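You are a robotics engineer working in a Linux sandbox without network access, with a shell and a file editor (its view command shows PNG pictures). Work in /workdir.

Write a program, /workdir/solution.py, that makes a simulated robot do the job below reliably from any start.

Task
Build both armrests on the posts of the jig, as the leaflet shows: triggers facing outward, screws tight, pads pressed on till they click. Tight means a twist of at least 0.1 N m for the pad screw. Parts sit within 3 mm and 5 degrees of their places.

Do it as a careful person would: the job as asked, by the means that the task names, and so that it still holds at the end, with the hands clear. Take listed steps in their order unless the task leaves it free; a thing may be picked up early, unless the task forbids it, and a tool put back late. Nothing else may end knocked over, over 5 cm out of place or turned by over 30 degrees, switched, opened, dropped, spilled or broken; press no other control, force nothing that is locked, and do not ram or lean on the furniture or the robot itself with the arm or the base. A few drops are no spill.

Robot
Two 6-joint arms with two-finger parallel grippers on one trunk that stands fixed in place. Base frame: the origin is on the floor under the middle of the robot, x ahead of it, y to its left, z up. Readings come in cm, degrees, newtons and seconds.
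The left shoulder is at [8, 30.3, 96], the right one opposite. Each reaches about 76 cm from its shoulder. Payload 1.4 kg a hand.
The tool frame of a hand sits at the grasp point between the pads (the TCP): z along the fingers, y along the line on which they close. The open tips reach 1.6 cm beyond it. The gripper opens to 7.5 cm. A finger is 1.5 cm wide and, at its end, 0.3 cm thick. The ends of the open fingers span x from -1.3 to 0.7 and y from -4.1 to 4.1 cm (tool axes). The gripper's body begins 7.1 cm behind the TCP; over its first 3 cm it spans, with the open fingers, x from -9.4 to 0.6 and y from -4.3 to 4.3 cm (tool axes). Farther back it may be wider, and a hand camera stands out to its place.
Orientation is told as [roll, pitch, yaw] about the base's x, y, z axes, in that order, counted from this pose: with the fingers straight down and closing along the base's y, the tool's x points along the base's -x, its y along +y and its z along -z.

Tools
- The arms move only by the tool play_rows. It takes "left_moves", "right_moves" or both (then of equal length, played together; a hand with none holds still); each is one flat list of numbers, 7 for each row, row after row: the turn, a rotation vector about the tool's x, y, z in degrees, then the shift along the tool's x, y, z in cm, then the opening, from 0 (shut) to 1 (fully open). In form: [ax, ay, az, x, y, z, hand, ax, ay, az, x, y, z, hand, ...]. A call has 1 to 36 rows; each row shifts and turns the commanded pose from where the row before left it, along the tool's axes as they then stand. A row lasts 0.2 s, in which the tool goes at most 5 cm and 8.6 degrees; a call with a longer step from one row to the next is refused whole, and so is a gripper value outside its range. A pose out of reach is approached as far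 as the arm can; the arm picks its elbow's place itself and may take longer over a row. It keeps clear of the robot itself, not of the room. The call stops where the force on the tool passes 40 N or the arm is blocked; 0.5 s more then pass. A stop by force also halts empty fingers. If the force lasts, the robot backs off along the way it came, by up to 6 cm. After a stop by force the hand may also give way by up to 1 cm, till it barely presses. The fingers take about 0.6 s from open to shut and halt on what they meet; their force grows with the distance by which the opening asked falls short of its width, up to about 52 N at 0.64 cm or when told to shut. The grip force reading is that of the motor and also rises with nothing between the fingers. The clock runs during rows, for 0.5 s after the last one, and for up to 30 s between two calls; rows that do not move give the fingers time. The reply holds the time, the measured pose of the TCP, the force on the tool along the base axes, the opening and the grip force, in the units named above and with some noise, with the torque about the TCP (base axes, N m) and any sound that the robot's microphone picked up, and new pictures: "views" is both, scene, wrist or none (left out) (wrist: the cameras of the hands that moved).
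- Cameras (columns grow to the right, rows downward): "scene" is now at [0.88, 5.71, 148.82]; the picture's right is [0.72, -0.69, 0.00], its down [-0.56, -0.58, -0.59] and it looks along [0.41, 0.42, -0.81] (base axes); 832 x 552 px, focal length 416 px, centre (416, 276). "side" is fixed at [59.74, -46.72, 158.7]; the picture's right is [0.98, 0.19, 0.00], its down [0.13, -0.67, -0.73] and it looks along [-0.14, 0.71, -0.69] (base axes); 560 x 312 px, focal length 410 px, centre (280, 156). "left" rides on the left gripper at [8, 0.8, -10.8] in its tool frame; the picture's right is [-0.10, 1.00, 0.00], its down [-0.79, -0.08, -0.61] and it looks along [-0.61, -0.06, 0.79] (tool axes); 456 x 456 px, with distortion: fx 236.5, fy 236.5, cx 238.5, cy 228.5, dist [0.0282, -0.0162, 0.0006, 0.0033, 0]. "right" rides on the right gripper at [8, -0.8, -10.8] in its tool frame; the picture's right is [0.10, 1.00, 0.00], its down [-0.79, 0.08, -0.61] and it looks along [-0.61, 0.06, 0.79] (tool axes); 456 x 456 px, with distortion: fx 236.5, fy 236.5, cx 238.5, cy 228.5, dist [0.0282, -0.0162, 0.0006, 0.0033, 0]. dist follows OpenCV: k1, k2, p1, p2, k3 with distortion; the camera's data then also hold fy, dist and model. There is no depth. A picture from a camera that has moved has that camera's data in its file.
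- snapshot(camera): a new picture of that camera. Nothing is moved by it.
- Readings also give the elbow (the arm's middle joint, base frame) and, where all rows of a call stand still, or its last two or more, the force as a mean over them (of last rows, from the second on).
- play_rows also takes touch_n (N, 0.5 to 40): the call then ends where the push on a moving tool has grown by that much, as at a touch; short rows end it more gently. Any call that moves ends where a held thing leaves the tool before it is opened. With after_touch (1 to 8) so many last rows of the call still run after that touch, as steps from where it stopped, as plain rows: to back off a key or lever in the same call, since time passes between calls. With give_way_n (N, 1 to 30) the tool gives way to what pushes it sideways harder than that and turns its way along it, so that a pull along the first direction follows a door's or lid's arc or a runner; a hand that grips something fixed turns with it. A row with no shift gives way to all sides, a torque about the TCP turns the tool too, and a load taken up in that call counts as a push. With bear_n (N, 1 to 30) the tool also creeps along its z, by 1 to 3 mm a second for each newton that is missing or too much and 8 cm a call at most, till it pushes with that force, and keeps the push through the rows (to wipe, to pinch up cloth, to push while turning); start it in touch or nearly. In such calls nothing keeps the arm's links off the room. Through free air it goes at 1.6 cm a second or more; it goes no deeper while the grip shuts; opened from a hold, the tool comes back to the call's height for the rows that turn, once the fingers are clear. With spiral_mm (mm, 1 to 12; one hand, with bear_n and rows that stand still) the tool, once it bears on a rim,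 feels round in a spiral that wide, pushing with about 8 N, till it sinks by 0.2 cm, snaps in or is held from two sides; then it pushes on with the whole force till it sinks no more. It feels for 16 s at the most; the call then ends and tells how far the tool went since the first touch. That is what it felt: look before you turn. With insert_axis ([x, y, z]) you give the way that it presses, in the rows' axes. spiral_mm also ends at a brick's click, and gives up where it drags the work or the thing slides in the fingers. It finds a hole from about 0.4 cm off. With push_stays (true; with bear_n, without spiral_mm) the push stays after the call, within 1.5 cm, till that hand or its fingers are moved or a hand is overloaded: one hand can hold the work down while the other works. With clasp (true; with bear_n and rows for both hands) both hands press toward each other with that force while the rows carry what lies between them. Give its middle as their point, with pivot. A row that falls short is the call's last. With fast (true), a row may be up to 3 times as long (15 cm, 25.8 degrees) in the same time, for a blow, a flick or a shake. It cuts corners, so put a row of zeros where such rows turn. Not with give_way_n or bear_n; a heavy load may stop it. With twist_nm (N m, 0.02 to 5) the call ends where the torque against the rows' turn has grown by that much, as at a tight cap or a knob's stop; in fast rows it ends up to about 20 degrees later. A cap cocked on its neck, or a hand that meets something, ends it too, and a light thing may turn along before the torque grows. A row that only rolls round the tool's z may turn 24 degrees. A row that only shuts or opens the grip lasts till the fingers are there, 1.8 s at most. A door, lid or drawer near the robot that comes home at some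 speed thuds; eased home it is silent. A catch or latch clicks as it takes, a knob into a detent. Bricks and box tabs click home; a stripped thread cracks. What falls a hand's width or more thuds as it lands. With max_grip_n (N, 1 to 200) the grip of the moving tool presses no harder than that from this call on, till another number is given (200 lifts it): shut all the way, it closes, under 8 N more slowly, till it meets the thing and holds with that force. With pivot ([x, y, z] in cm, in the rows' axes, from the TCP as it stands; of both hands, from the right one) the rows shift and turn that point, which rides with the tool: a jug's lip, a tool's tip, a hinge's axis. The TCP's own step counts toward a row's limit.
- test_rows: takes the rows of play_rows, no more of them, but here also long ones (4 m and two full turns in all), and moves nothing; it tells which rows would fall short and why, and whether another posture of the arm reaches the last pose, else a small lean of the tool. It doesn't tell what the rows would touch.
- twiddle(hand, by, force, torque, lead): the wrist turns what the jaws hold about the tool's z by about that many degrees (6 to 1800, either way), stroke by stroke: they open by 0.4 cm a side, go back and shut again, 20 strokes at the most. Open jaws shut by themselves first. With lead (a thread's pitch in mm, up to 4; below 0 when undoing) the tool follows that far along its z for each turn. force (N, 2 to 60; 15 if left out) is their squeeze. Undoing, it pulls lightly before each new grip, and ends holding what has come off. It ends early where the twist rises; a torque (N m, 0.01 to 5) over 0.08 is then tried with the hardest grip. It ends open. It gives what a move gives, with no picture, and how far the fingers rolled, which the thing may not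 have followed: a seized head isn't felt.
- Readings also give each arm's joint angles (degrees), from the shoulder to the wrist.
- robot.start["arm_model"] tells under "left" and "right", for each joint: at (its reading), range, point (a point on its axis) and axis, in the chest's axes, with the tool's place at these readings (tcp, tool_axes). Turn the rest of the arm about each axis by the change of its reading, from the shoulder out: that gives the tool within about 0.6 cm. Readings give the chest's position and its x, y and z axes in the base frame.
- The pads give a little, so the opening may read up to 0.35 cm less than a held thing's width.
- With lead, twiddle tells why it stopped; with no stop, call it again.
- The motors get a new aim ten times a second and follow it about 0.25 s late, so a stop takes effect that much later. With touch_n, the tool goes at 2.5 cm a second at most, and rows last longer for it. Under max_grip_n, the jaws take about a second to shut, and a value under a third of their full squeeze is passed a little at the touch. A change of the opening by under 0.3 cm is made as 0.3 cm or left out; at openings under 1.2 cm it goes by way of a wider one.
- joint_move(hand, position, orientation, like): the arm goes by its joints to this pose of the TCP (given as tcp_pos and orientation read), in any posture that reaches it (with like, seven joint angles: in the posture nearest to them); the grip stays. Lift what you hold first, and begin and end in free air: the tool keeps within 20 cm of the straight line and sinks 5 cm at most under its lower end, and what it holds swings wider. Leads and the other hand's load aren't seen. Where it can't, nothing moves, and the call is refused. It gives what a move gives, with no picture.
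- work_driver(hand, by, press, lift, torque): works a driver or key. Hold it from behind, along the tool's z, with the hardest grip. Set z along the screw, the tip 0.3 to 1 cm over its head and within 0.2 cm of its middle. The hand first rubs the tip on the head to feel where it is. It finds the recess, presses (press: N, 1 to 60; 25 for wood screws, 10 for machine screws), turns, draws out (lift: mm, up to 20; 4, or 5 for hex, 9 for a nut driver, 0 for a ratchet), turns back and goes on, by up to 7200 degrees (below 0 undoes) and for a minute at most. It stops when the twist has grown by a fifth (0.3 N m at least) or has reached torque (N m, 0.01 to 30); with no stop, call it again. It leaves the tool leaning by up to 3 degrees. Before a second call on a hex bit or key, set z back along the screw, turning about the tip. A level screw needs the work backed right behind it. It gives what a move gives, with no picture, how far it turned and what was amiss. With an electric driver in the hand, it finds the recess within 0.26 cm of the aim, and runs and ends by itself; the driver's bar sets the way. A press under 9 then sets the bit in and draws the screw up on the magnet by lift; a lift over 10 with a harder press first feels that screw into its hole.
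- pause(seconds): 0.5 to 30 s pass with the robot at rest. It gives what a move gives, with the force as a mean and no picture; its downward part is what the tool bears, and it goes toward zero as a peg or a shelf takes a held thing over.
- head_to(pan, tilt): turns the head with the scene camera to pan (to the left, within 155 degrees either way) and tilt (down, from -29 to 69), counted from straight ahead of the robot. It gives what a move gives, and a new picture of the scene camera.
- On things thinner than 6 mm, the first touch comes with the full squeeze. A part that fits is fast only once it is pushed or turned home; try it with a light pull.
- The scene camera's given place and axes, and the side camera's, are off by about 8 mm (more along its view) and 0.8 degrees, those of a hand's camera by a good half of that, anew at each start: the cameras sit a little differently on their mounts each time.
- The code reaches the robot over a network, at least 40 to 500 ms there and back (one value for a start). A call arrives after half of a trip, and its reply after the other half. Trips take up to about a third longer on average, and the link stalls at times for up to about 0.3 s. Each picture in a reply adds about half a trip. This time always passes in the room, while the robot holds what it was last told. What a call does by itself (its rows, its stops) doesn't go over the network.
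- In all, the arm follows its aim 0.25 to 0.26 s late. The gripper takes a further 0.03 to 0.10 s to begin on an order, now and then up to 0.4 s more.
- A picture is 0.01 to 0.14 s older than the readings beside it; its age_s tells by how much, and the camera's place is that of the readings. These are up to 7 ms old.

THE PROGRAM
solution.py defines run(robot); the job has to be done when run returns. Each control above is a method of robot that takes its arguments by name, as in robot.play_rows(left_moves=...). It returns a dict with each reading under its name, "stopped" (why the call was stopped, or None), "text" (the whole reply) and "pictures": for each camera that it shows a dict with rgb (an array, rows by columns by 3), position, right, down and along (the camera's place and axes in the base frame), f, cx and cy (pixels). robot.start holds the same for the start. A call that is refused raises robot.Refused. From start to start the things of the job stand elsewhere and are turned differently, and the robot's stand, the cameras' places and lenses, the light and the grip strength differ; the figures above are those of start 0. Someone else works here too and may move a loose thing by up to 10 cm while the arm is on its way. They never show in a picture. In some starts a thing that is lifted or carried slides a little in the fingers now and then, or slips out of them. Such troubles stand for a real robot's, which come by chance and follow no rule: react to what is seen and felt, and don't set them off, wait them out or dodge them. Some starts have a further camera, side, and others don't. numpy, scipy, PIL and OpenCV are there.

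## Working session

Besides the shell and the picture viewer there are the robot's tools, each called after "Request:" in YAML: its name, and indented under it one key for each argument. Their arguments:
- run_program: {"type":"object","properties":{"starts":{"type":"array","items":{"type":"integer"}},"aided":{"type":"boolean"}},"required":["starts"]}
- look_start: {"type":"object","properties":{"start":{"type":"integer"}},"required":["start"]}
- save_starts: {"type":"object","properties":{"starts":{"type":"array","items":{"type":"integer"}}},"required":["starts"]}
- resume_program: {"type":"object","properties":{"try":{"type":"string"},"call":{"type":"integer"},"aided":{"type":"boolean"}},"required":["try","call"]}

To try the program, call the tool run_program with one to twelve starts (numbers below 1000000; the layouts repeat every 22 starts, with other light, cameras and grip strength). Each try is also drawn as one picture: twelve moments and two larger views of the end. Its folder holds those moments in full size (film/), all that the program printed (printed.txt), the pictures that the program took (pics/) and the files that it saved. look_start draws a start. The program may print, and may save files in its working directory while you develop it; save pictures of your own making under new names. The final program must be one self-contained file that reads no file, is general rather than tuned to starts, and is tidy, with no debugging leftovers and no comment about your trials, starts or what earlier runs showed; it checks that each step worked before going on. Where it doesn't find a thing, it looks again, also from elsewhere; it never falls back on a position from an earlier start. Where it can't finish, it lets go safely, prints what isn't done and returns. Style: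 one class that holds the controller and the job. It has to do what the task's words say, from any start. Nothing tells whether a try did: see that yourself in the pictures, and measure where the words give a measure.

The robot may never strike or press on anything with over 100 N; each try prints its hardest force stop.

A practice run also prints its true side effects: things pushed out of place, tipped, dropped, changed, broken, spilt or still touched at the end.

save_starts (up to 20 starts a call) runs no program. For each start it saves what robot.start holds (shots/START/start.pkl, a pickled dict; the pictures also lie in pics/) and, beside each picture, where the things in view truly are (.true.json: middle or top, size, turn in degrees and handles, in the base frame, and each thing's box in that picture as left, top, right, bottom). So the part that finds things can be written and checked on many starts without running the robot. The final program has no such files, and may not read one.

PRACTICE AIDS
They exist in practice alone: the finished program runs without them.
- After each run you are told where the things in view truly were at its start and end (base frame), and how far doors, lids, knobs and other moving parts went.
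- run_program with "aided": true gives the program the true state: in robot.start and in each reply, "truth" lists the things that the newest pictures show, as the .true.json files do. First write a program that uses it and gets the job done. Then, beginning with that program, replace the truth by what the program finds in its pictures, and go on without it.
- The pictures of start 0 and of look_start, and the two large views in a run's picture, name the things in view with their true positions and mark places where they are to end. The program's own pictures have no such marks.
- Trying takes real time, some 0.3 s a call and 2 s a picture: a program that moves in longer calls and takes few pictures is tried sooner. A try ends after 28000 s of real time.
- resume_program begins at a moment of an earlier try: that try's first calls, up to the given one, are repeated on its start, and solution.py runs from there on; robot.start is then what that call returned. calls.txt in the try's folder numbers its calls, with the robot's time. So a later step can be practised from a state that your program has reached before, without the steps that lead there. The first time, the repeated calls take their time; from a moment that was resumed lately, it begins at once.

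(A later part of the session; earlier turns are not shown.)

```bash
cd /workdir && cat dev.json && ls && wc -l src/* && cat src/c_motion.py
```

```text
{"real":6000,"troubles":8,"exp":"x1.py"}
__pycache__
ba1.pkl
ba1.py
ba2.py
blk.py
blk2.py
body_fit.py
cal.pkl
cal2.pkl
cands.pkl
cfg.py
column_err.npy
dev.json
dev.py
devb.py
dirs
dv.py
e1.py
e2.py
e3.py
e4.py
e5.py
e_a.py
e_b.py
e_c.py
e_d.py
ed.py
err1.py
err2.py
exp_body.py
fallback_v11.py
fg1.py
fg2.py
final.py
full.py
full_rake.py
full_v1.py
hk.py
hk2.py
hk3.py
hv.sh
hy.py
insp
jigs.pkl
jigviews.pkl
kin.py
knock.py
lay.py
light.py
lin.pkl
lint.py
lp.py
mk.py
mo.py
notes.txt
nt.sh
off.py
off2.py
ov.py
p1.py
p2.py
p_a.py
pad_err.npy
pics
plate_err.npy
rel.json
rel_code.py
rel_exp.py
replay.py
resume.json
rr.sh
runs
scan.py
scr_err.py
shape.py
shape2.py
sheet.py
shots
sim.py
sim_a.txt
sim_b.txt
slips.py
sm.py
sm.sh
solution.py
sp.py
spring_err.npy
src
src_drag
src_v1
src_v10
src_v11
src_v12
src_v13
src_v14
src_v2
src_v3
src_v4
src_v5
src_v6
src_v7
src_v8
src_v9
start0
stub.py
sw.py
t1.py
t10.py
t100.py
t101.py
t102.py
t103.py
t104.py
t105.py
t106.py
t107.py
t108.py
t109.py
t11.py
t12.py
t13.py
t14.py
t15.py
t16.py
t17.py
t18.py
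t19.py
t2.py
t20.py
t21.py
t22.py
t23.py
t24.py
t25.py
t26.py
t27.py
t28.py
t29.py
t3.py
t30.py
t31.py
t32.py
t33.py
t34.py
t35.py
t36.py
t37.py
t38.py
t39.py
t4.py
t40.py
t41.py
t42.py
t43.py
t44.py
t45.py
t46.py
t47.py
t48.py
t49.py
t5.py
t50.py
t51.py
t52.py
t53.py
t54.py
t55.py
t56.py
t57.py
t58.py
t59.py
t6.py
t60.py
t61.py
t62.py
t63.py
t7.py
t70.py
t71.py
t72.py
t73.py
t74.py
t75.py
t76.py
t77.py
t8.py
t80.py
t81.py
t82.py
t83.py
t84.py
t85.py
t86.py
t87.py
t88.py
t89.py
t9.py
t90.py
t91.py
t92.py
t93.py
t94.py
t95.py
t96.py
t97.py
t98.py
t99.py
t_63.py
t_65.py
t_bl.py
t_cut.py
t_cut2.py
t_f.py
t_f2.py
t_g.py
t_g2.py
t_g3.py
t_h.py
t_h2.py
t_h3.py
t_in.py
t_in2.py
t_in3.py
t_in4.py
t_l.py
t_lf.py
t_m.py
t_n2.py
t_nudge.py
t_pb.py
t_q.py
t_r.py
t_r2.py
t_rel.py
t_rel2.py
t_s.py
t_sl.py
t_st.py
t_top.py
t_top2.py
t_top3.py
t_top4.py
t_top5.py
t_top6.py
t_top7.py
t_top8.py
t_tum.py
t_tw.py
t_v.py
t_vio.py
t_w.py
tab.py
tr.py
trigger_err.npy
trk0.py
tw.py
v
vis0.py
x1.py
x10.py
x11.py
x12.py
x13.py
x14.py
x15.py
x16.json
x16.py
x17.py
x18.py
x2.py
x3.py
x4.py
x5.py
x6.py
x7.py
x8.py
x9.py
   219 src/a_geo.py
   248 src/b1_shapes.py
    89 src/b2_models.py
   274 src/b3_vision.py
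   198 src/b4_detect.py
   406 src/c_motion.py
   376 src/d_look.py
   167 src/e_plan.py
   642 src/f_job.py
   172 src/g_main.py
  2791 total

class ArmrestBuilder:
    def __init__(self, robot):
        self.robot = robot
        self.random = np.random.default_rng(0)
        self.reply = robot.start
        self.things, self.sounds, self.posts, self.doubtful, self.vain_looks = [], [], [], [], []
        self.driver, self.unsure, self.counted, self.setbacks = None, None, False, 0
        self.last_seen, self.mislaid = np.zeros(3), set()
        self.arms = {name: Record(name=name, side=side, nominal=Record(side=side, base=shift(6, 30 * side, 96)),
                                  base=shift(6, 30 * side, 96), offset=np.zeros(6), backlash=BACKLASH,
                                  slack=np.zeros(6), load=np.zeros(6), friction=np.ones(6), read=None, held=None, grip=None,
                                  opening=min(robot.start[name + '_opening'], FULL_OPENING))
                     for name, side in SIDES.items()}
        self.take_readings(robot.start)
        for arm in self.arms.values():
            arm.aim, arm.usual_base = arm.read.copy(), arm.base
            arm.lens = make_view(robot.start['pictures'][arm.name], None, [])
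            arm.mount = arm.given_mount = inv(arm.read_pose) @ picture_pose(robot.start['pictures'][arm.name])

    # ------------------------------------------------------------ readings

    def call(self, control, **arguments):
        reply = getattr(self.robot, control)(**arguments)
        if 'left_tcp_pos' in reply:
            self.take_readings(reply)
        self.sounds += [line for line in reply['text'].split('\n') if line.startswith('heard')]
        return reply

    def take_readings(self, reply):
        self.reply = reply
        for arm in self.arms.values():
            roll, pitch, yaw = reply[arm.name + '_orientation']
            arm.read_pose = shift(*reply[arm.name + '_tcp_pos']) @ rot(Z, yaw) @ rot(Y, pitch) @ rot(X, roll) @ FINGERS_DOWN
            coarse = np.delete(reply[arm.name + '_joint angles'], 2)
            weights = np.array([6, 6, 6, 1, 1, 1])
            misses = to_step(inv(forward(arm.nominal, coarse + NUDGES)) @ arm.read_pose) * weights
            slope = (misses[0] - misses[1:]).T / NUDGES.max()
            read = coarse + np.linalg.solve(slope.T @ slope + np.eye(6), slope.T @ misses[0])
            if arm.read is not None:
                arm.slack = np.clip(arm.slack - (read - arm.read), -arm.backlash, arm.backlash)
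            arm.read = read
            arm.width = reply[arm.name + '_opening']
            if arm.held:
                arm.held.pose = self.tool(arm) @ arm.grip

    def joints(self, arm):
        return arm.read + arm.offset + arm.slack

    def tool(self, arm):
        return forward(arm, self.joints(arm))

    def other(self, arm):
        return self.arms['right' if arm.name == 'left' else 'left']

    # ------------------------------------------------------------ collisions

    def obstacles(self, ignore=(), sweep=0):
        """The boxes round all things. Drawn out downward by sweep, they also bar a way from so far above."""
        frames, halves = [], []
        for thing in self.things:
            if not any(thing is t for t in ignore):
                for box in np.reshape(getattr(thing, 'boxes', None) or BOXES[thing.kind], (-1, 3, 2)):
                    frames.append(inv(shift(z=-sweep / 2) @ thing.pose @ shift(*box.mean(1))))
                    halves.append((box[:, 1] - box[:, 0] + sweep * abs(thing.pose[2, :3])) / 2)
        return frames, halves

    def body(self, arm, q, opening):
        """Spheres on the hand, and spheres on the links of the arm."""
        poses = link_poses(arm, q)
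        links = np.concatenate([place_beads(pose, spheres) for pose, spheres in zip(poses, ARM)], -2)
        return place_beads(poses[3], hand_beads(opening)), links

    def clearance(self, arm, q, opening=None, ignore=(), table=True, load=True, partner=True, spare=0, sweep=0):
        """Gap between the arm at joint angles q (..., 6) and everything else; spare is given up of the allowance round its bulky parts."""
        opening = arm.width if opening is None else opening
        hand, links = self.body(arm, q, opening)
        if arm.held and load:
            hand = np.concatenate([hand, place_beads(forward(arm, q) @ arm.grip, box_beads(BOXES[arm.held.kind]))], -2)
        spheres = np.concatenate([hand, links], -2)
        spheres[..., 3] = np.maximum(spheres[..., 3] - spare, 0)
        gap = box_gap(spheres, *self.obstacles([arm.held, *ignore], sweep))
        bulky = spheres if table else spheres[..., 2 * len(FINGER):2 * len(FINGER) + len(PALM), :]
        gap = np.minimum(gap, (bulky[..., 2] - bulky[..., 3]).min(-1) - TABLE)
        commanded = place_beads(forward(arm.nominal, q - arm.offset), bulk(opening))
        gap = np.minimum(gap, box_gap(commanded, *TRUNK))
        if partner:
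            gap = np.minimum(gap, self.apart(arm, q, self.joints(self.other(arm))))
        return gap

    def apart(self, arm, q, other_q):
        """Gap between the arm at joint angles q (..., 6) and the other arm at other_q."""
        ours, theirs = self.outline(arm, q)[..., None, :], self.outline(self.other(arm), other_q)
        return (norm(ours[..., :3] - theirs[:, :3]) - ours[..., 3] - theirs[:, 3]).min((-1, -2))

    def outline(self, arm, q):
        """A few large spheres round a whole arm, to keep the two arms apart."""
        poses = link_poses(arm, q)
        hand = np.array([[0, 0, 0, 3], [-1.5, 0, -3.5, 4.5], [-2, 0, -7, 6], [-7, 0, -7, 6], [-4.4, 0, -13, 4.5],
                         [3, 0, -12, 2.5], [8.7, 0, -12, 3]])
        return np.concatenate([place_beads(pose, spheres) for pose, spheres in zip(poses, ARM + [hand])], -2)

    def headroom(self):
        """How high over the table the hands travel: above any loose part, wherever it may have been put."""
        return 4.0 if self.posts and not self.open_seats('column') else 9.7

    # ------------------------------------------------------------ moving

    def play(self, arm, aims, hold=0, **options):
        """Send commanded joint angles to the arm as rows; returns the last reply."""
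        rows, last = [], arm.aim
        for aim in np.clip(aims, *(LIMITS + [-2.6, 2.6]).T):
            for count in itertools.count(1):
                poses = forward(arm.nominal, np.linspace(last, aim, count + 1))
                steps = to_step(inv(poses[:-1]) @ poses[1:])
                if norm(steps[:, :3]).max() < 4.8 and norm(steps[:, 3:]).max() < 8.4:
                    break
            rows += [[*step[3:], *step[:3]] for step in steps]
            last = aim
        rows += [[0] * 6] * hold
        for first in range(0, len(rows), 36):
            moves = [float(v) for row in rows[first:first + 36] for v in (*row, arm.opening / FULL_OPENING)]
            extra = {k: v for k, v in options.items() if k != 'views' or first + 36 >= len(rows)}
            reply = self.call('play_rows', **{arm.name + '_moves': moves}, **extra)
            if reply['stopped'] or 'out of reach' in reply['text']:
                arm.aim, arm.load = arm.read.copy(), np.zeros(6)
                reply['stopped'] = reply['stopped'] or 'out of reach'
                if 'left the tool' in reply['stopped'] and arm.held:
                    self.lose(arm)
                return reply
        arm.aim = np.array(last)
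        return reply

    def lose(self, arm):
        thing, arm.held = arm.held, None
        if thing is self.driver:
            thing.pose = self.holder.pose @ DRIVER_STOWED
        elif thing.seat:
            thing.pose, self.unsure = thing.seat.host.pose @ thing.seat.offset, (arm, thing)
        else:
            self.forget(thing)
        raise Trouble('the %s is not in the fingers' % thing.kind)

    def lead(self, arm, q, push=None):
        """How far the command has to lie beyond the joints to bear what is held, and for a push: a point of the tool and its force."""
        torques = joint_torques(arm, q, *push) if push else np.zeros(6)
        if arm.held:
            part = PARTS[arm.held.kind]
            torques += joint_torques(arm, q, apply(arm.grip, part.middle), [0, 0, part.weight])
        return torques / STIFFNESS

    def bear(self, arm, q, point, force):
        """With the joints at q, push down at a point of the tool. The push lasts till the next move."""
        arm.load = self.lead(arm, q, (point, [0, 0, -force]))
        return self.play(arm, [q - arm.offset + arm.load])

    def lean(self, arm, goal, point, force, rows=5, stay=5):
        """Ease toward a tool pose against whatever is touched, with a force at a point of the tool and a slight tremor."""
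        q = inverse(arm, goal)
        if joint_room(q) < -3:
            raise Trouble('a pose is out of reach')
        arm.load = self.lead(arm, q, (point, force))
        aims = np.linspace(arm.aim, q - arm.offset + arm.load, rows + 1)
        aims = [*aims[1:], *[aims[-1]] * stay]
        sizes = ([0.75] * len(aims) + TREMOR)[-len(aims):]
        return self.play(arm, [aim + (-1) ** k * sizes[k] * WRIST for k, aim in enumerate(aims)])

    def drive(self, arm, path, learn=0.8, shake=True, push=None, widen=0.5, **options):
        """Move through true joint angles. The large joints are led by their friction; a slight tremor frees the wrist of its own."""
        aims, last, way, shaken = [], self.joints(arm), np.zeros(6), WRIST & shake
        rest = arm.read + np.clip(arm.aim - arm.load - arm.read, -0.5, 0.5)
        for q in path:
            moving = (abs(q - last) > 0.03) | shaken
            way, last = np.where(moving, np.copysign(1, q - last), way), np.where(moving, q, last)
            arm.load = self.lead(arm, last, push)
            friction = arm.friction * (FRICTION_PLAY + FRICTION_BY_REACH * norm((forward(arm, last) - arm.base)[:2, 3]))
            slack_aim = np.where(way == 0, rest, last - arm.offset + way * arm.backlash) + arm.load
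            aims.append(slack_aim + way * friction * ~shaken)
        aims += [aims[-1]] * 2 + [slack_aim] * (len(TREMOR) - 3 if shake else 1)
        sizes = [0.75] * (len(aims) - len(TREMOR)) + TREMOR
        reply = self.play(arm, [aim + (-1) ** k * sizes[k] * shaken for k, aim in enumerate(aims)], **options)
        if reply['stopped']:
            # The sag under the driver's weight can pass for a blocked arm.
            if not (arm.held is self.driver is not None and 'blocked;' in reply['stopped'] and abs(last - self.joints(arm)).max() < 8):
                raise Trouble('the %s arm was stopped: %s' % (arm.name, reply['stopped']))
            if self.play(arm, [slack_aim])['stopped']:
                learn = 0
        arm.last_move = Record(way=way, goal=last, friction=friction)
        self.learn(arm, learn, widen)

    def learn(self, arm, share=0.8, widen=0.5):
        """Make up for a share of the last move's miss from now on; widen is the part of it that is put down to friction."""
        move = arm.last_move
        short = share * move.way * (move.goal - self.joints(arm))
        wider = np.clip(arm.friction * (1 + widen * ~WRIST * short / move.friction), 0.7, 1.4) / arm.friction
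        arm.friction = arm.friction * wider
        arm.aim = arm.aim - move.way * (short - (wider - 1) * move.friction)

    def line_joints(self, arm, goal, start=None, step=1.0):
        start = self.tool(arm) if start is None else start
        turn = to_step(inv(start) @ goal)
        count = int(1 + max(norm(turn[:3]) / step, norm(turn[3:]) / (3 * step)))
        return inverse(arm, np.array([start @ from_step(turn * k / count) for k in range(1, count + 1)]))

    def line(self, arm, goal, step=1.0, **options):
        path = self.line_joints(arm, goal, step=step)
        if joint_room(path).min() < -3:
            raise Trouble('a straight move is out of reach')
        self.drive(arm, path, **options)

    def passage(self, arm, goal, margin):
        """A test of whether a straight move of the joints is free on a way to goal; near the way's ends it asks for less room."""
        start, opening, headroom = self.joints(arm), max(arm.opening, arm.width), self.headroom()
        ends = self.clearance(arm, np.array([start, goal]), opening)

        def free(a, b):
            q = np.linspace(a, b, int(2 + abs(b - a) @ SWEEP / 1.5))
            tools = forward(arm, np.vstack([q, start, goal]))
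            heights, ways = altitude(tools), tools[:-2, None, :3, 3] - tools[-2:, :3, 3]
            floor = (heights[-2:] - 2.5 / margin + 0.3 * margin * norm(ways[..., :2])).min(1)
            need = (ends - 0.25 / margin + 0.1 * margin * norm(ways)).min(1)
            return (heights[:-2] >= np.minimum(floor, headroom)).all() and (self.clearance(arm, q, opening) >= np.minimum(need, margin)).all()

        return free

    def route(self, arm, goal, attempts=150, margin=2.5):
        """Joint angles of a free way to goal, if need be from two trees that grow toward each other; None if none is found."""
        start, headroom, free = self.joints(arm), self.headroom(), self.passage(arm, goal, margin)

        def ladder(q):
            ways, tool = [[q]], forward(arm, q)
            rungs = [inverse(arm, shift(z=headroom + 1 - altitude(tool)) @ tool)] * int(altitude(tool) < headroom)
            for shoulder, elbow in ((q[1] - 6, q[2] - 2), (q[1] - 12, q[2] + 2), (q[1] - 22, q[2] + 10), PARKED[1:3]):
                rungs.append(np.clip([q[0], shoulder, elbow, q[1:4].sum() - shoulder - elbow - 3, *q[4:]], *LIMITS.T))
            for rung in rungs:
                if joint_room(rung) >= 0 and free(ways[-1][-1], rung):
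                    ways.append(ways[-1] + [rung])
            return ways

        def shortened(way):
            k = 0
            while k < len(way) - 2:
                if free(way[k], way[k + 2]):
                    del way[k + 1]
                else:
                    k += 1
            return way[1:]

        if free(start, goal):
            return [goal]
        trees = [ladder(start), ladder(goal)]
        for k in range(max(map(len, trees))):
            near, far = (tree[min(k, len(tree) - 1)] for tree in trees)
            if k and free(near[-1], far[-1]):
                return shortened(near + far[::-1])
        for attempt in range(attempts):
            near, far = trees[attempt % 2], trees[1 - attempt % 2]
            wish = start + (goal - start) * self.random.random() + self.random.normal([0, -10, 0, 0, 0, 0], [15, 20, 20, 25, 20, 30])
            branch = min(near, key=lambda way: norm(way[-1] - wish))
            node = branch[-1] + (wish - branch[-1]) * min(1, self.random.uniform(8, 45) / norm(wish - branch[-1]))
            if joint_room(node) > 0 and free(branch[-1], node):
                near.append(branch + [node])
                facing = min(far, key=lambda way: norm(way[-1] - node))
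                if free(node, facing[-1]):
                    return shortened((near[-1] + facing[::-1])[::-1 if attempt % 2 else 1])
        return None

    def lowered(self, arm, way):
        """Bend a way so that it keeps the held part low over the middle of the table, where a slip does little harm."""
        def hazard(*corners):
            q = np.concatenate([np.linspace(a, b, 8) for a, b in zip(corners, corners[1:])])
            x, _, z = np.moveaxis(apply(inv(self.jig.pose) @ forward(arm, q), FINGERTIPS), -1, 0)
            return ((z + 3 * np.maximum(abs(x + 12) - 18, 0))[1:] * (abs(np.diff(q, axis=0)) @ SWEEP)).sum(0)

        free, way = self.passage(arm, way[-1], 2.5), [self.joints(arm)] + way
        for _ in range(40):
            k = self.random.integers(len(way) - 1)
            part = way[k:k + self.random.integers(2, 4)]
            tools = forward(arm, part[0] + (part[-1] - part[0]) * self.random.uniform(0.1, 1, (60, 1)))
            moves = self.random.normal([0, 0, -2], [6, 6, 4], (60, 3))
            moves[:, 2] = np.maximum(moves[:, 2], self.headroom() + 0.7 - altitude(tools))
            corners = inverse(arm, shift(*moves.T) @ tools)
            corners = corners[joint_room(corners) > 2]
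            gains = hazard(*part) - hazard(*np.broadcast_arrays(part[0], corners, part[-1])) - 10 * (4 - len(part))
            if (gains > 0).any():
                corner = corners[np.argmax(gains * self.random.random(len(gains)))]
                if free(part[0], corner) and free(corner, part[-1]):
                    way[k + 1:k + len(part) - 1] = [corner]
        return way[1:]

    def travel(self, arm, goal, **options):
        """Go through free air to joint angles or to a tool pose; slowly where the way is narrow or a part is carried."""
        arm.base = arm.usual_base
        goal = inverse(arm, goal) if goal.ndim == 2 else goal
        if joint_room(goal) < -3:
            raise Trouble('a pose is out of reach')
        if not self.other(arm).held and self.apart(arm, goal, self.joints(self.other(arm))) < 3.5 - 2 * (not arm.held):
            self.park(self.other(arm))
        wide = self.route(arm, goal)
        way = wide or self.route(arm, goal, 150, 1.5) or self.route(arm, goal, 300, 0.6)
        if way is None:
            raise Trouble('no free way for the %s arm' % arm.name)
        if arm.held:
            way = self.lowered(arm, way)
        if arm.held or not wide:
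            self.note('SLOW' if wide else 'NARROW', arm.name, *[apply(forward(arm, q), FINGERTIPS) for q in way])
            corners = [self.joints(arm)] + way
            way = [q for a, b in zip(corners, way) for q in np.linspace(a, b, int(2 + norm(b - a) / (5 if wide else 3)))[1:]]
        before = way[-2] if len(way) > 1 else self.joints(arm)
        ease = goal + (before - goal) * min(1, 2 / (norm(before - goal) + 1e-6))
        self.drive(arm, way[:-1] + [ease, goal], learn=1, shake=False, widen=0, **options)

    def shoulder_arc(self, arm, point):
        """The way that a point of the tool goes for each degree of the shoulder joint."""
        spots = apply(forward(arm, self.joints(arm) + NUDGES[[0, 2]]), point)
        return (spots[1] - spots[0]) / NUDGES.max()

    def settle(self, arm, goal, point, low, high, tolerance=0.05, tries=10, turn=1.2):
        """Hold a point of the tool between two heights over its place at the goal pose, so that the shoulder joint alone lowers it there."""
        arc = self.shoulder_arc(arm, point)
        wanted = apply(goal, point) + (low + high) / 2 * arc / arc[2]
        tolerances = np.array([tolerance, tolerance, (high - low) / 2, 1.2, 1.2, turn])

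        def error(q):
            pose = forward(arm, q)
            miss = wanted - apply(pose, point)
            lean = Rotation.from_matrix(goal[:3, :3] @ pose[:3, :3].T).as_rotvec(degrees=True)
            return np.r_[miss[:2] - miss[2] * arc[:2] / arc[2], miss[2], lean] / tolerances

        distances = [np.inf, np.inf]
        for _ in range(tries):
            q = self.joints(arm)
            miss = error(q)
            self.note('  settle', miss * tolerances, q)
            if abs(miss).max() < 1:
                return True
            distances.append(norm((miss * tolerances)[:3]))
            if min(distances[-3:]) > 1.1 and distances[-1] > 0.75 * distances[-3]:
                raise Trouble('the %s hand is held up' % arm.name)
            slope = np.array([miss - error(q + nudge) for nudge in NUDGES[1:]]).T / NUDGES.max()
            for large in ([], [0], [2], [0, 2], [1], [0, 1], [1, 2], [0, 1, 2]):
                used, change = large + [3, 4, 5], np.zeros(6)
                change[used] = np.linalg.solve(slope[:, used].T @ slope[:, used] + 0.05 * np.eye(len(used)), slope[:, used].T @ miss)
                if abs(miss - slope @ change).max() < (0.5 if large else 0.9):
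                    break
            self.drive(arm, [q + change])
        return abs(error(self.joints(arm))).max() < 1

    def dip(self, arm, point, depth):
        """Lower a point of the tool with the shoulder joint alone; returns how far it went."""
        before, turn = apply(self.tool(arm), point)[2], -depth / self.shoulder_arc(arm, point)[2]
        self.drive(arm, self.joints(arm) + np.outer([0.33, 0.67, 1], [0, turn, 0, 0, 0, 0]), learn=0, shake=False)
        return before - apply(self.tool(arm), point)[2]

    def probe(self, arm, point, depth, clear):
        """Lower a point of the tool by depth, or till it rests on something and the wrist yields. The first part of the way is clear."""
        sunk, extra, stalls, wrist = 0, 0, 0, arm.read[3:5]
        for _ in range(7):
            way = self.dip(arm, point, depth - sunk + extra)
            sunk, stalls = sunk + way, stalls + (way < 0.06)
            yielded = abs(arm.read[3:5] - wrist).max()
            self.note('  probe', depth, sunk, extra, arm.read[3:5] - wrist, arm.friction[1])
            if yielded > (0.22 if sunk > clear else 0.5):
                return
            if extra == 0 and not clear < sunk < depth:
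                self.learn(arm, 0.8 * (stalls < 3))
            else:
                extra += 0.2
            if sunk > depth - 0.1 or extra > 0.9:
                return

    def scrub(self, arm, point, centre, radius):
        """Rub a point of the tool lightly round a place, with the shoulder and the wrist alone, so that it drops into any hole there."""
        q, used, count = self.joints(arm), [1, 3, 4], np.arange(25)
        places = apply(forward(arm, q + NUDGES), point)
        spiral = radius * np.minimum(count / 16, 6 - count / 4) * np.exp(0.25j * np.pi * count)
        spots = np.c_[centre[0] + spiral.real, centre[1] + spiral.imag, np.full(len(count), places[0, 2] - 0.1)]
        path = np.tile(q, (len(count), 1))
        path[:, used] += np.linalg.solve((places[1:] - places[0])[used].T / NUDGES.max(), (spots - places[0]).T).T
        self.drive(arm, path, learn=0, shake=False, push=(point, [0, 0, -1.2]))

    def sweep(self, arm, tool, point, way):
        """From a tool pose, take a point of the tool along a way over the table, lower whenever it rides up, and lift it off."""
        sink = 1.1
        for share in np.linspace(0, 1, int(2 + norm(way) / 1.2)):
            self.line(arm, shift(*share * way - [0, 0, sink]) @ tool, step=0.4, learn=0)
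            sink = np.clip(sink + 0.8 * apply(self.tool(arm) - tool, point)[2], sink, 2.5)
            self.note('swept', apply(self.tool(arm), point), apply(self.tool(arm) - tool, point)[2], sink)
        self.line(arm, shift(*way - 0.5 * unit(way) + [0, 0, 3.5]) @ tool, learn=0)

    def relax(self, arm):
        """Shake the wrist about where it stands, so that it no longer strains against what the hand touches."""
        arm.load = np.zeros(6)
        self.play(arm, [arm.read + (-1) ** k * size * np.array([0, 0, 0, 1.2, 1.2, 0]) for k, size in enumerate([1, 1] + TREMOR)])

    def hoist(self, arm, point, height):
        for _ in range(5):
            if height > 0.12:
                height += self.dip(arm, point, -height)
                self.learn(arm)

    def jaws(self, arm, opening, force=200, **options):
        """Open or shut the fingers with the joints at rest."""
        arm.opening = float(np.clip(opening, 0, FULL_OPENING))
        return self.play(arm, [arm.aim], hold=2, max_grip_n=force, **options)
```

```bash
cd /workdir && cat src/f_job.py | sed -n 1,330p
```

```text
    # ------------------------------------------------------------ handling parts

    def find(self, kind):
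        """A loose part of this kind, and the close view in which it has just been seen."""
        for _ in range(6):
            if not any(thing.sure for thing in self.loose(kind)):
                self.survey()
                self.locate(kind, 1)
            known = [thing for thing in self.loose(kind) if thing.sure]
            if not known:
                break
            view, thing = self.look_at(min(known, key=lambda thing: thing.tries))
            if thing:
                return view, thing
        raise Trouble('no %s was found' % kind)

    def spot(self, view, thing):
        """Find a part anew in the view of the hand that is about to take it."""
        kind, others = thing.kind, [other for other in self.things if other is not thing]
        options, least = [], (0.5 if kind in SHINY else 0.65) - 0.15 * has_fallen(thing)
        offsets = NEARBY
        if kind in SHINY:
            offsets = [(0, 0)] + [(pose - thing.pose)[:2, 3] for _, pose in detect(view, kind, others, thing.pose[:3, 3], 1.5, 1, RESTS[kind])]
        for offset in offsets:
            part = resting(kind, shift(*offset) @ thing.pose, 0.5, 3)
            view.hand.step = np.zeros(6)
            seen, share = fit([(view, part)], others + [part], (4, 3, 2, 2), 5)[0]
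            options.append((share if seen > 5 else least - 0.01 * norm(offset), world(part), view.hand.step))
            if share > 0.8 and kind not in SHINY:
                break
        share, pose, view.hand.step = max(options, key=first)
        self.note('pre-grasp', np.array([o[0] for o in options]), pose[:3,3]-thing.pose[:3,3], view.hand.step, pictures=[(view, [body(kind, pose)])])
        if share < least:
            self.forget(thing)
            raise Trouble('the %s is no longer where it was' % kind)
        orient(view, thing, pose, others)
        self.note('votes', float(thing.votes))
        if thing.pose[:3, 0] @ pose[:3, 0] < 0:
            raise Trouble('the %s lies the other way round' % kind)

    def pick(self, arm, thing, grasp):
        kind = thing.kind
        self.park(self.other(arm))
        above = inverse(arm, shift(z=3.5) @ thing.pose @ grasp.approach)
        arm.opening = next((opening for opening in (7.5, 6, 4.5, 3) if opening > grasp.opening
                            and self.clearance(arm, above, opening) > 1), grasp.opening)
        view = self.go_and_look(arm, above)
        if astray(thing):
            self.align(view)
        else:
            self.spot(view, thing)
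        self.trust(arm, view.hand)
        goal = thing.pose @ grasp.approach
        wider = [grasp.opening + extra for extra in ((0.8,) if kind in SHINY else (2.8, 1.6, 0.8))]
        room = partial(self.clearance, arm, inverse(arm, goal), ignore=[thing], table=False, partner=False, sweep=3.5)
        self.jaws(arm, next((opening for opening in np.minimum(wider, FULL_OPENING) if room(opening) > 0.8), grasp.opening))
        self.line(arm, shift(z=0.6) @ goal)
        self.settle(arm, goal, FINGERTIPS, -0.12, 0.12, 0.08)
        miss = to_step(inv(self.tool(arm)) @ goal)
        self.jaws(arm, 0, grasp.squeeze or PARTS[kind].squeeze)
        arm.held, arm.grip, arm.grip_width = thing, from_step(miss * [1, 0, 1, 0, 1, 0]) @ inv(grasp.pose), grasp.width
        arm.first_grip, thing.seat = arm.grip, None
        self.note('gripped', miss, arm.width, self.reply[arm.name + '_grasp_force'])
        self.line(arm, shift(z=3.5) @ goal, learn=0)
        if grasp.twists:
            arm.grip_width = max(arm.width, 0.7 if kind == 'screw' else grasp.width - 0.25)
        self.check_grip(arm)

    def check_grip(self, arm):
        if arm.width < 0.25:
            self.lose(arm)
        if abs(arm.width - arm.grip_width + 0.1) > 0.4:
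            raise Trouble('the %s is not in the fingers as it should be' % arm.held.kind)

    def release(self, arm, way):
        """Open the fingers a little and draw the hand back."""
        room, arm.held = 0.5 if arm.held.kind == 'screw' else 0.9, None
        self.jaws(arm, arm.width + room)
        self.line(arm, shift(*way) @ self.tool(arm), learn=0, shake=room > 0.5, hold=2)

    def put_down(self, arm, pose):
        goal = pose @ inv(arm.grip)
        goal = shift(z=max(0, TABLE + 0.06 - apply(goal, FINGER[:, :3])[:, 2].min())) @ goal
        self.travel(arm, shift(z=3) @ goal)
        self.line(arm, shift(z=0.4) @ goal)
        self.settle(arm, goal, FINGERTIPS, 0.1, 0.5, 0.2, 3)
        height = apply(self.tool(arm), FINGERTIPS)[2] - apply(goal, FINGERTIPS)[2]
        self.probe(arm, FINGERTIPS, height + 0.1, height - 0.2)
        arm.held.pose, arm.held.distance = pose, np.inf
        overhung = arm.held.kind == 'column' and pose[2, 2] > 0.7 and goal[2, 3] < TABLE + 6
        self.release(arm, -4.5 * unit(goal[:3, 2] * [1, 1, 0]) + [0, 0, 0.5] if overhung else [0, 0, 3.5])

    def rake(self, thing):
        """Push a part into the open with shut fingers."""
        arm, tool, way, outcome = self.choose_stroke(thing, self.poke, 75, 1)
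        self.note('RAKE', thing.kind, arm.name, apply(tool, FINGER_ENDS), way, inverse(arm, tool), outcome[:2, 3], yaw_of(outcome))
        self.park(self.other(arm))
        self.jaws(arm, 0, 20)
        self.travel(arm, shift(z=3) @ tool)
        self.line(arm, shift(z=0.6) @ tool)
        self.settle(arm, tool, FINGER_ENDS, -0.1, 0.1, 0.12, 5)
        self.sweep(arm, tool, FINGER_ENDS, way)
        thing.pose, thing.distance = outcome, np.inf
        self.look_at(thing)

    def drag(self, thing):
        """Draw a long part that lies beyond the fingers' reach nearer, with the driver's bit for a hook."""
        _, start, way, outcome = self.choose_stroke(thing, self.hook, 84, 1.8)
        self.note('DRAG', thing.kind, thing.pose[:2, 3], yaw_of(thing.pose), start[:3, 3], way, outcome[:2, 3], yaw_of(outcome))
        arm = self.draw_driver([[start], [shift(*way) @ start]])
        tool = start @ inv(arm.grip)
        self.travel(arm, shift(z=3.5) @ tool)
        self.line(arm, shift(z=0.6) @ tool)
        self.settle(arm, tool, self.tip(arm), -0.2, 0.4, 0.3, 4, 3)
        self.sweep(arm, tool, self.tip(arm), way)
        thing.pose, thing.distance = outcome, np.inf
        self.stow_driver(arm)
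        self.look_at(thing)

    def set_aside(self, arm):
        """Put what the hand holds back on the table: level if it can be, or else with the hand turned as it was at the pick."""
        stages, spheres = self.staging_poses(arm.held), box_beads(BOXES[arm.held.kind])
        slid = to_step(arm.grip @ inv(arm.first_grip)) * [1, 0, 1, 0, 1, 0]
        arm.grip = from_step(slid * (arm.held.kind not in SHINY)) @ arm.first_grip
        if not np.isfinite(self.put_costs(arm, arm.held, stages, [grasp(inv(arm.grip), arm.width)], 3.2).min()):
            now, then = (place_beads(stages[0] @ inv(arm.first_grip) @ grip, spheres)[:, 2].min() for grip in (arm.grip, arm.first_grip))
            stages, arm.grip = shift(z=max(then - now, 0)) @ stages, arm.first_grip
        self.put_down(arm, stages[self.best_pose(arm, shift(z=0.3) @ stages, 3.2)])

    def tip_out(self, arm, end, away):
        """Tilt the held plate over a free spot, clear of a place, so that what lies in it slides off one end."""
        stages = self.staging_poses(arm.held)
        stages = stages[norm(stages[:, :2, 3] - away[:2]) > 10]
        options, boxes = [], self.obstacles([arm.held])
        for side, low in itertools.product((1, -1), repeat=2):
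            corner = shift(2 * side, 7 * low)
            tilts = np.array([shift(z=0.7) @ shift(x=2 * side) @ rot(X, -low * angle) @ rot(Y, side * min(angle, 18)) @ inv(corner)
                              for angle in range(0, 61, 10)])
            poses = stages[:, None] @ tilts
            costs = self.put_costs(arm, arm.held, poses.reshape(-1, 4, 4), [grasp(inv(arm.grip), arm.width)], 1).reshape(len(stages), -1)
            room = box_gap(np.c_[apply(stages, [0, 3 * low, 0.5]), np.zeros(len(stages))][:, None], *boxes)
            for path, cost in zip(poses, costs.max(1) + (low != end) + 0.2 * np.maximum(9 - room, 0) + self.random.uniform(0, 0.6, len(stages))):
                options.append((cost, path @ inv(arm.grip)))
        for cost, path in sorted(options, key=first)[:40]:
            if np.isfinite(cost) and self.clearance(arm, inverse(arm, path), partner=False).min() > 0.4:
                self.travel(arm, shift(z=2.5) @ path[0])
                self.drive(arm, inverse(arm, path).repeat(2, 0), learn=0)
                self.play(arm, [arm.aim + (-1) ** k * np.array([0, 0, 0, 1.5, 1.5, 4]) for k in range(8)] + [arm.aim], hold=3)
                self.note('tipped', cost, arm.held.pose[:3, 3])
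                self.line(arm, shift(z=1) @ path[-1], learn=0)
                return
        raise Trouble('there is no room to tip the plate out')

    def post_observer(self, arm, seat):
        """Bring the other hand's camera to where it best adds to what this hand's camera tells of the held part."""
        observer, part, marks = self.other(arm), arm.held, np.array(PARTS[arm.held.kind].marks)
        observer.opening = FULL_OPENING
        hands, parts = self.robot_bodies()
        parts = [piece for piece in parts if hands[arm.name] in lineage(piece)]

        def telling(viewer, q):
            camera = body('block', forward(viewer, q) @ viewer.mount)
            blockers = [piece for piece in parts if piece.kind != 'camera' or viewer is observer]
            return information(Record(**{**vars(viewer.lens), 'camera': camera, 'robot_parts': blockers}), part, self.things)

        def doubt(q):
            covariance = np.linalg.inv(own + telling(observer, q))
            levers = np.vstack([np.c_[np.eye(3), np.radians(np.cross(np.eye(3), mark)).T] for mark in marks])
            return np.diag(levers @ covariance @ levers.T) @ np.tile([1, 1, 0.3], len(marks))

        own = telling(arm, self.joints(arm)) + np.diag(np.array([0.3, 0.3, 0.3, 4, 4, 4]) ** -2.0)
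        for near, far in ((13, 22), (20, 34)):
            options, rays = self.viewpoints(observer, apply(world(part), marks.mean(0)), near, far, clear=False)
            steep = unit(rays)[:, 2]
            good = (steep > 0.2) & (norm(options - self.joints(observer)) > 25)
            for height in (seat.part.stand, seat.part.entry + 3.5):
                good &= self.apart(observer, options, inverse(arm, self.over(arm, seat, height))) > 1.5
            merits = [doubt(q) * (1 + 6 * max(seat.part.steep - rise, 0)) for q, rise in zip(options[good][:70], steep[good])]
            for goal in options[good][np.argsort(merits)[:25 * (len(merits) > 3)].astype(int)]:
                if self.route(observer, goal, 0):
                    self.travel(observer, goal)
                    return

    def measure(self, arm):
        """Find from both hands' cameras how the held part sits in the fingers, and where the hands are against the jig."""
        views = self.views(arm, self.other(arm))
        hand, shiny = views[0].hand, arm.held.kind in SHINY
        grip, doubt, pivot = arm.grip, GRIP_DOUBT, shift(*FINGERTIPS)
        if shiny:
            # Coils and threads are hard to make out, so each look starts afresh from how they were at the pick.
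            grip = arm.first_grip
            doubt, pivot = AXIAL_GRIP_DOUBT, pivot @ rot(Y, np.degrees(np.arctan2(grip[0, 2], grip[2, 2])))
        fixed = [thing for thing in self.things if not thing.loose and thing.kind in ('jig', 'column', 'trigger', 'plate', 'holder')]
        fingers = [part for part in views[1].robot_parts if part.kind == 'finger' and part.parent is hand]

        def sight(swing, slide, wide):
            guess = pivot @ rot(Y, swing) @ inv(pivot) @ grip @ shift(z=-slide)
            held = loosened(arm.held.kind, guess, np.multiply(doubt, [wide, 1, wide, 1, wide, 1]), pivot, hand)
            bodies = [thing if thing is self.jig else loosened(thing.kind, thing.usual, SEAT_DOUBT, thing.usual @ shift(*PARTS[thing.kind].middle))
                      for thing in fixed]
            others = bodies + [held] + [thing for thing in self.things if thing not in fixed + [arm.held]]
            for view in views:
                view.hand.step = np.zeros(6)
            fit([(views[1], item) for item in bodies], others, (4, 3), 4)
            carried = [(view, held) for view in views] + [(views[1], finger) for finger in fingers]
            search(carried + [(views[0], item) for item in bodies], others, [hand, held.parent], reach=16 if wide == 1 else 28)
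            results = fit(carried + [(view, item) for view in views for item in bodies], others, (3, 3, 2, 2))
            self.note('measured', results[:4], held.parent.step, hand.step, views[1].hand.step, np.array([overall(results[4 + k::len(bodies)]) for k in range(len(bodies))]),
                      pictures=[(view, bodies + [held] + fingers) for view in views])
            return overall(results[:2]), world(held), list(map(world, bodies)), [view.hand.step for view in views]

        outcomes = [sight(0, 0, 1)]
        for swing, slide in SLIPS:
            if not shiny and max(outcomes, key=first)[0] < 0.7:
                outcomes.append(sight(swing, slide, 3))
        share, pose, poses, steps = max(outcomes, key=first)
        if not shiny and share < 0.58:
            raise Trouble('the %s cannot be made out in the fingers' % arm.held.kind)
        for thing, found in zip(fixed, poses):
            thing.pose = found
        for view, step in zip(views, steps):
            view.hand.step = step
            self.trust(view.arm, view.hand)
        arm.grip, arm.held.pose = inv(world(hand)) @ pose, pose
        if arm.held.kind == 'screw':
            self.follow_plate(views, arm.held.seat.post.parts['plate'])

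    def follow_plate(self, views, plate):
        """How much of a mounted plate's outline is seen. If that is little, the plate is sought anew: a screw may have pushed it round."""
        def sight(spread):
            part = loosened('plate', plate.usual, spread * np.array([0.2, 0.1, 0.02, 0.1, 0.1, 2.5]) + 0.001)
            sightings, others = [(view, part) for view in views], [part] + [thing for thing in self.things if thing is not plate]
            search(sightings, others, [part.parent], 2, 24)
            return overall(fit(sightings, others, (3, 2, 2))), world(part)

        for view in views:
            accept(view.hand)
            view.hand.sigma = None
        before = sight(0)[0]
        share, pose = max(map(sight, (0.5, 1, 1.5)), key=first) if before < 0.72 else (0, None)
        self.note('FOLLOW', before, share, share and to_step(inv(plate.usual) @ pose))
        if share < max(before + 0.15, 0.7):
            return before
        plate.pose = pose
        if norm(apply(pose - plate.usual, PARTS['plate'].marks)).min() < 0.35:
            plate.usual = pose
        return share

    def miss(self, arm, seat):
        """Where the leading point of the held part is, counted from its place."""
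        mark = PARTS[arm.held.kind].marks[0]
        return apply(inv(seat.host.pose) @ self.tool(arm) @ arm.grip, mark) - apply(seat.offset, mark)

    def over(self, arm, seat, height, aside=(0, 0)):
        """The tool pose that holds the part over its seat."""
        return seat.host.pose @ shift(*aside, height) @ seat.offset @ inv(arm.grip)

    def tip(self, arm):
        return apply(arm.grip, PARTS[arm.held.kind].marks[0])

    def hover(self, arm, seat, height, aside=(0, 0), highest=0.7, lowest=0.12, looks=4):
        """Bring the held part, by eye, to where a dip of the shoulder lands it at this height over its seat."""
        part = seat.part
        for _ in range(looks):
            self.settle(arm, self.over(arm, seat, height, aside), self.tip(arm), lowest, highest, part.aim, 4, part.turn)
            self.measure(arm)
            self.note('hover', self.miss(arm, seat), to_step(inv(seat.host.pose @ seat.offset) @ arm.held.pose)[3:])
            if self.settle(arm, self.over(arm, seat, height, aside), self.tip(arm), lowest - 0.07, highest + 0.2, 1.25 * part.aim, 0, 1.5 * part.turn):
                return

    def approach(self, arm, seat):
        """Carry the held part to just over its seat, with the other hand's camera looking on."""
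        self.travel(arm, self.over(arm, seat, seat.part.entry + 1.5))
        arm.held.seat = seat
        self.check_grip(arm)
        self.post_observer(arm, seat)
        self.measure(arm)
        self.line(arm, self.over(arm, seat, seat.part.entry + 0.7))

    def feel_about(self, arm, seat):
        """Places round a seat's middle to try in turn; every few tries the onlooking camera moves to a new spot."""
        for count, aside in enumerate(SEARCH):
            if count % 3 == 2:
                self.post_observer(arm, seat)
                self.measure(arm)
            yield aside

    def upper_hole(self, seat):
        """How far the plate's hole lies beside a screw's seat in the column."""
        spots = apply(inv(seat.host.pose) @ seat.post.parts['plate'].pose, PARTS['plate'].marks)
        return min(spots[:, :2] - seat.offset[:2, 3], key=norm)

    def between_holes(self, seat):
        """The spot beside a screw's seat at which its tip best passes the plate's hole and meets the column's."""
        upper = self.upper_hole(seat)
        return upper * max(0.6, 1 - 0.13 / (norm(upper) + 0.01))

    def enter(self, arm, seat, release=None):
        """Feel the held part into the mouth of its seat, and on to the height at which it is to be let go, if one is given."""
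        part, screw = seat.part, arm.held.kind == 'screw'
        self.approach(arm, seat)
        for aside in self.feel_about(arm, seat):
            # As the wrist yields, a screw's tip skids the way that the fingers point.
            aim = aside + self.between_holes(seat) - 0.11 * (inv(seat.host.pose) @ self.tool(arm))[:2, 2] if screw else aside
            self.hover(arm, seat, part.mouth, aim, 0.7 + part.entry - part.mouth, 0.12 + part.entry - part.mouth)
            height = self.miss(arm, seat)[2]
            self.probe(arm, self.tip(arm), height - part.mouth + 0.33, height - part.entry - 0.1)
            self.note('probed', self.miss(arm, seat), np.array(aim, float))
            if self.sink(arm, seat, release):
                return
            for radius in part.rubs:
                self.measure(arm)
                centre = aside + self.upper_hole(seat) if screw and self.miss(arm, seat)[2] > part.entry - 0.12 else aside
                self.scrub(arm, self.tip(arm), apply(self.over(arm, seat, 0, centre), self.tip(arm)), radius)
                self.note('rubbed', np.array(centre, float), self.miss(arm, seat))
                if self.sink(arm, seat, release):
                    return
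            self.hoist(arm, self.tip(arm), part.entry + 0.45 - self.miss(arm, seat)[2])
        raise Trouble('the %s does not go in' % arm.held.kind)

    def sink(self, arm, seat, release):
        """Whether the held part is in the mouth of its seat and goes on to the height of its release."""
        height = self.miss(arm, seat)[2]
        if height > seat.part.mouth - 0.16:
            return False
        if release and height > release + 0.1:
            self.probe(arm, self.tip(arm), height - release, 0)
        return not release or self.miss(arm, seat)[2] < min(release + 0.25, seat.part.mouth - 0.22)
```

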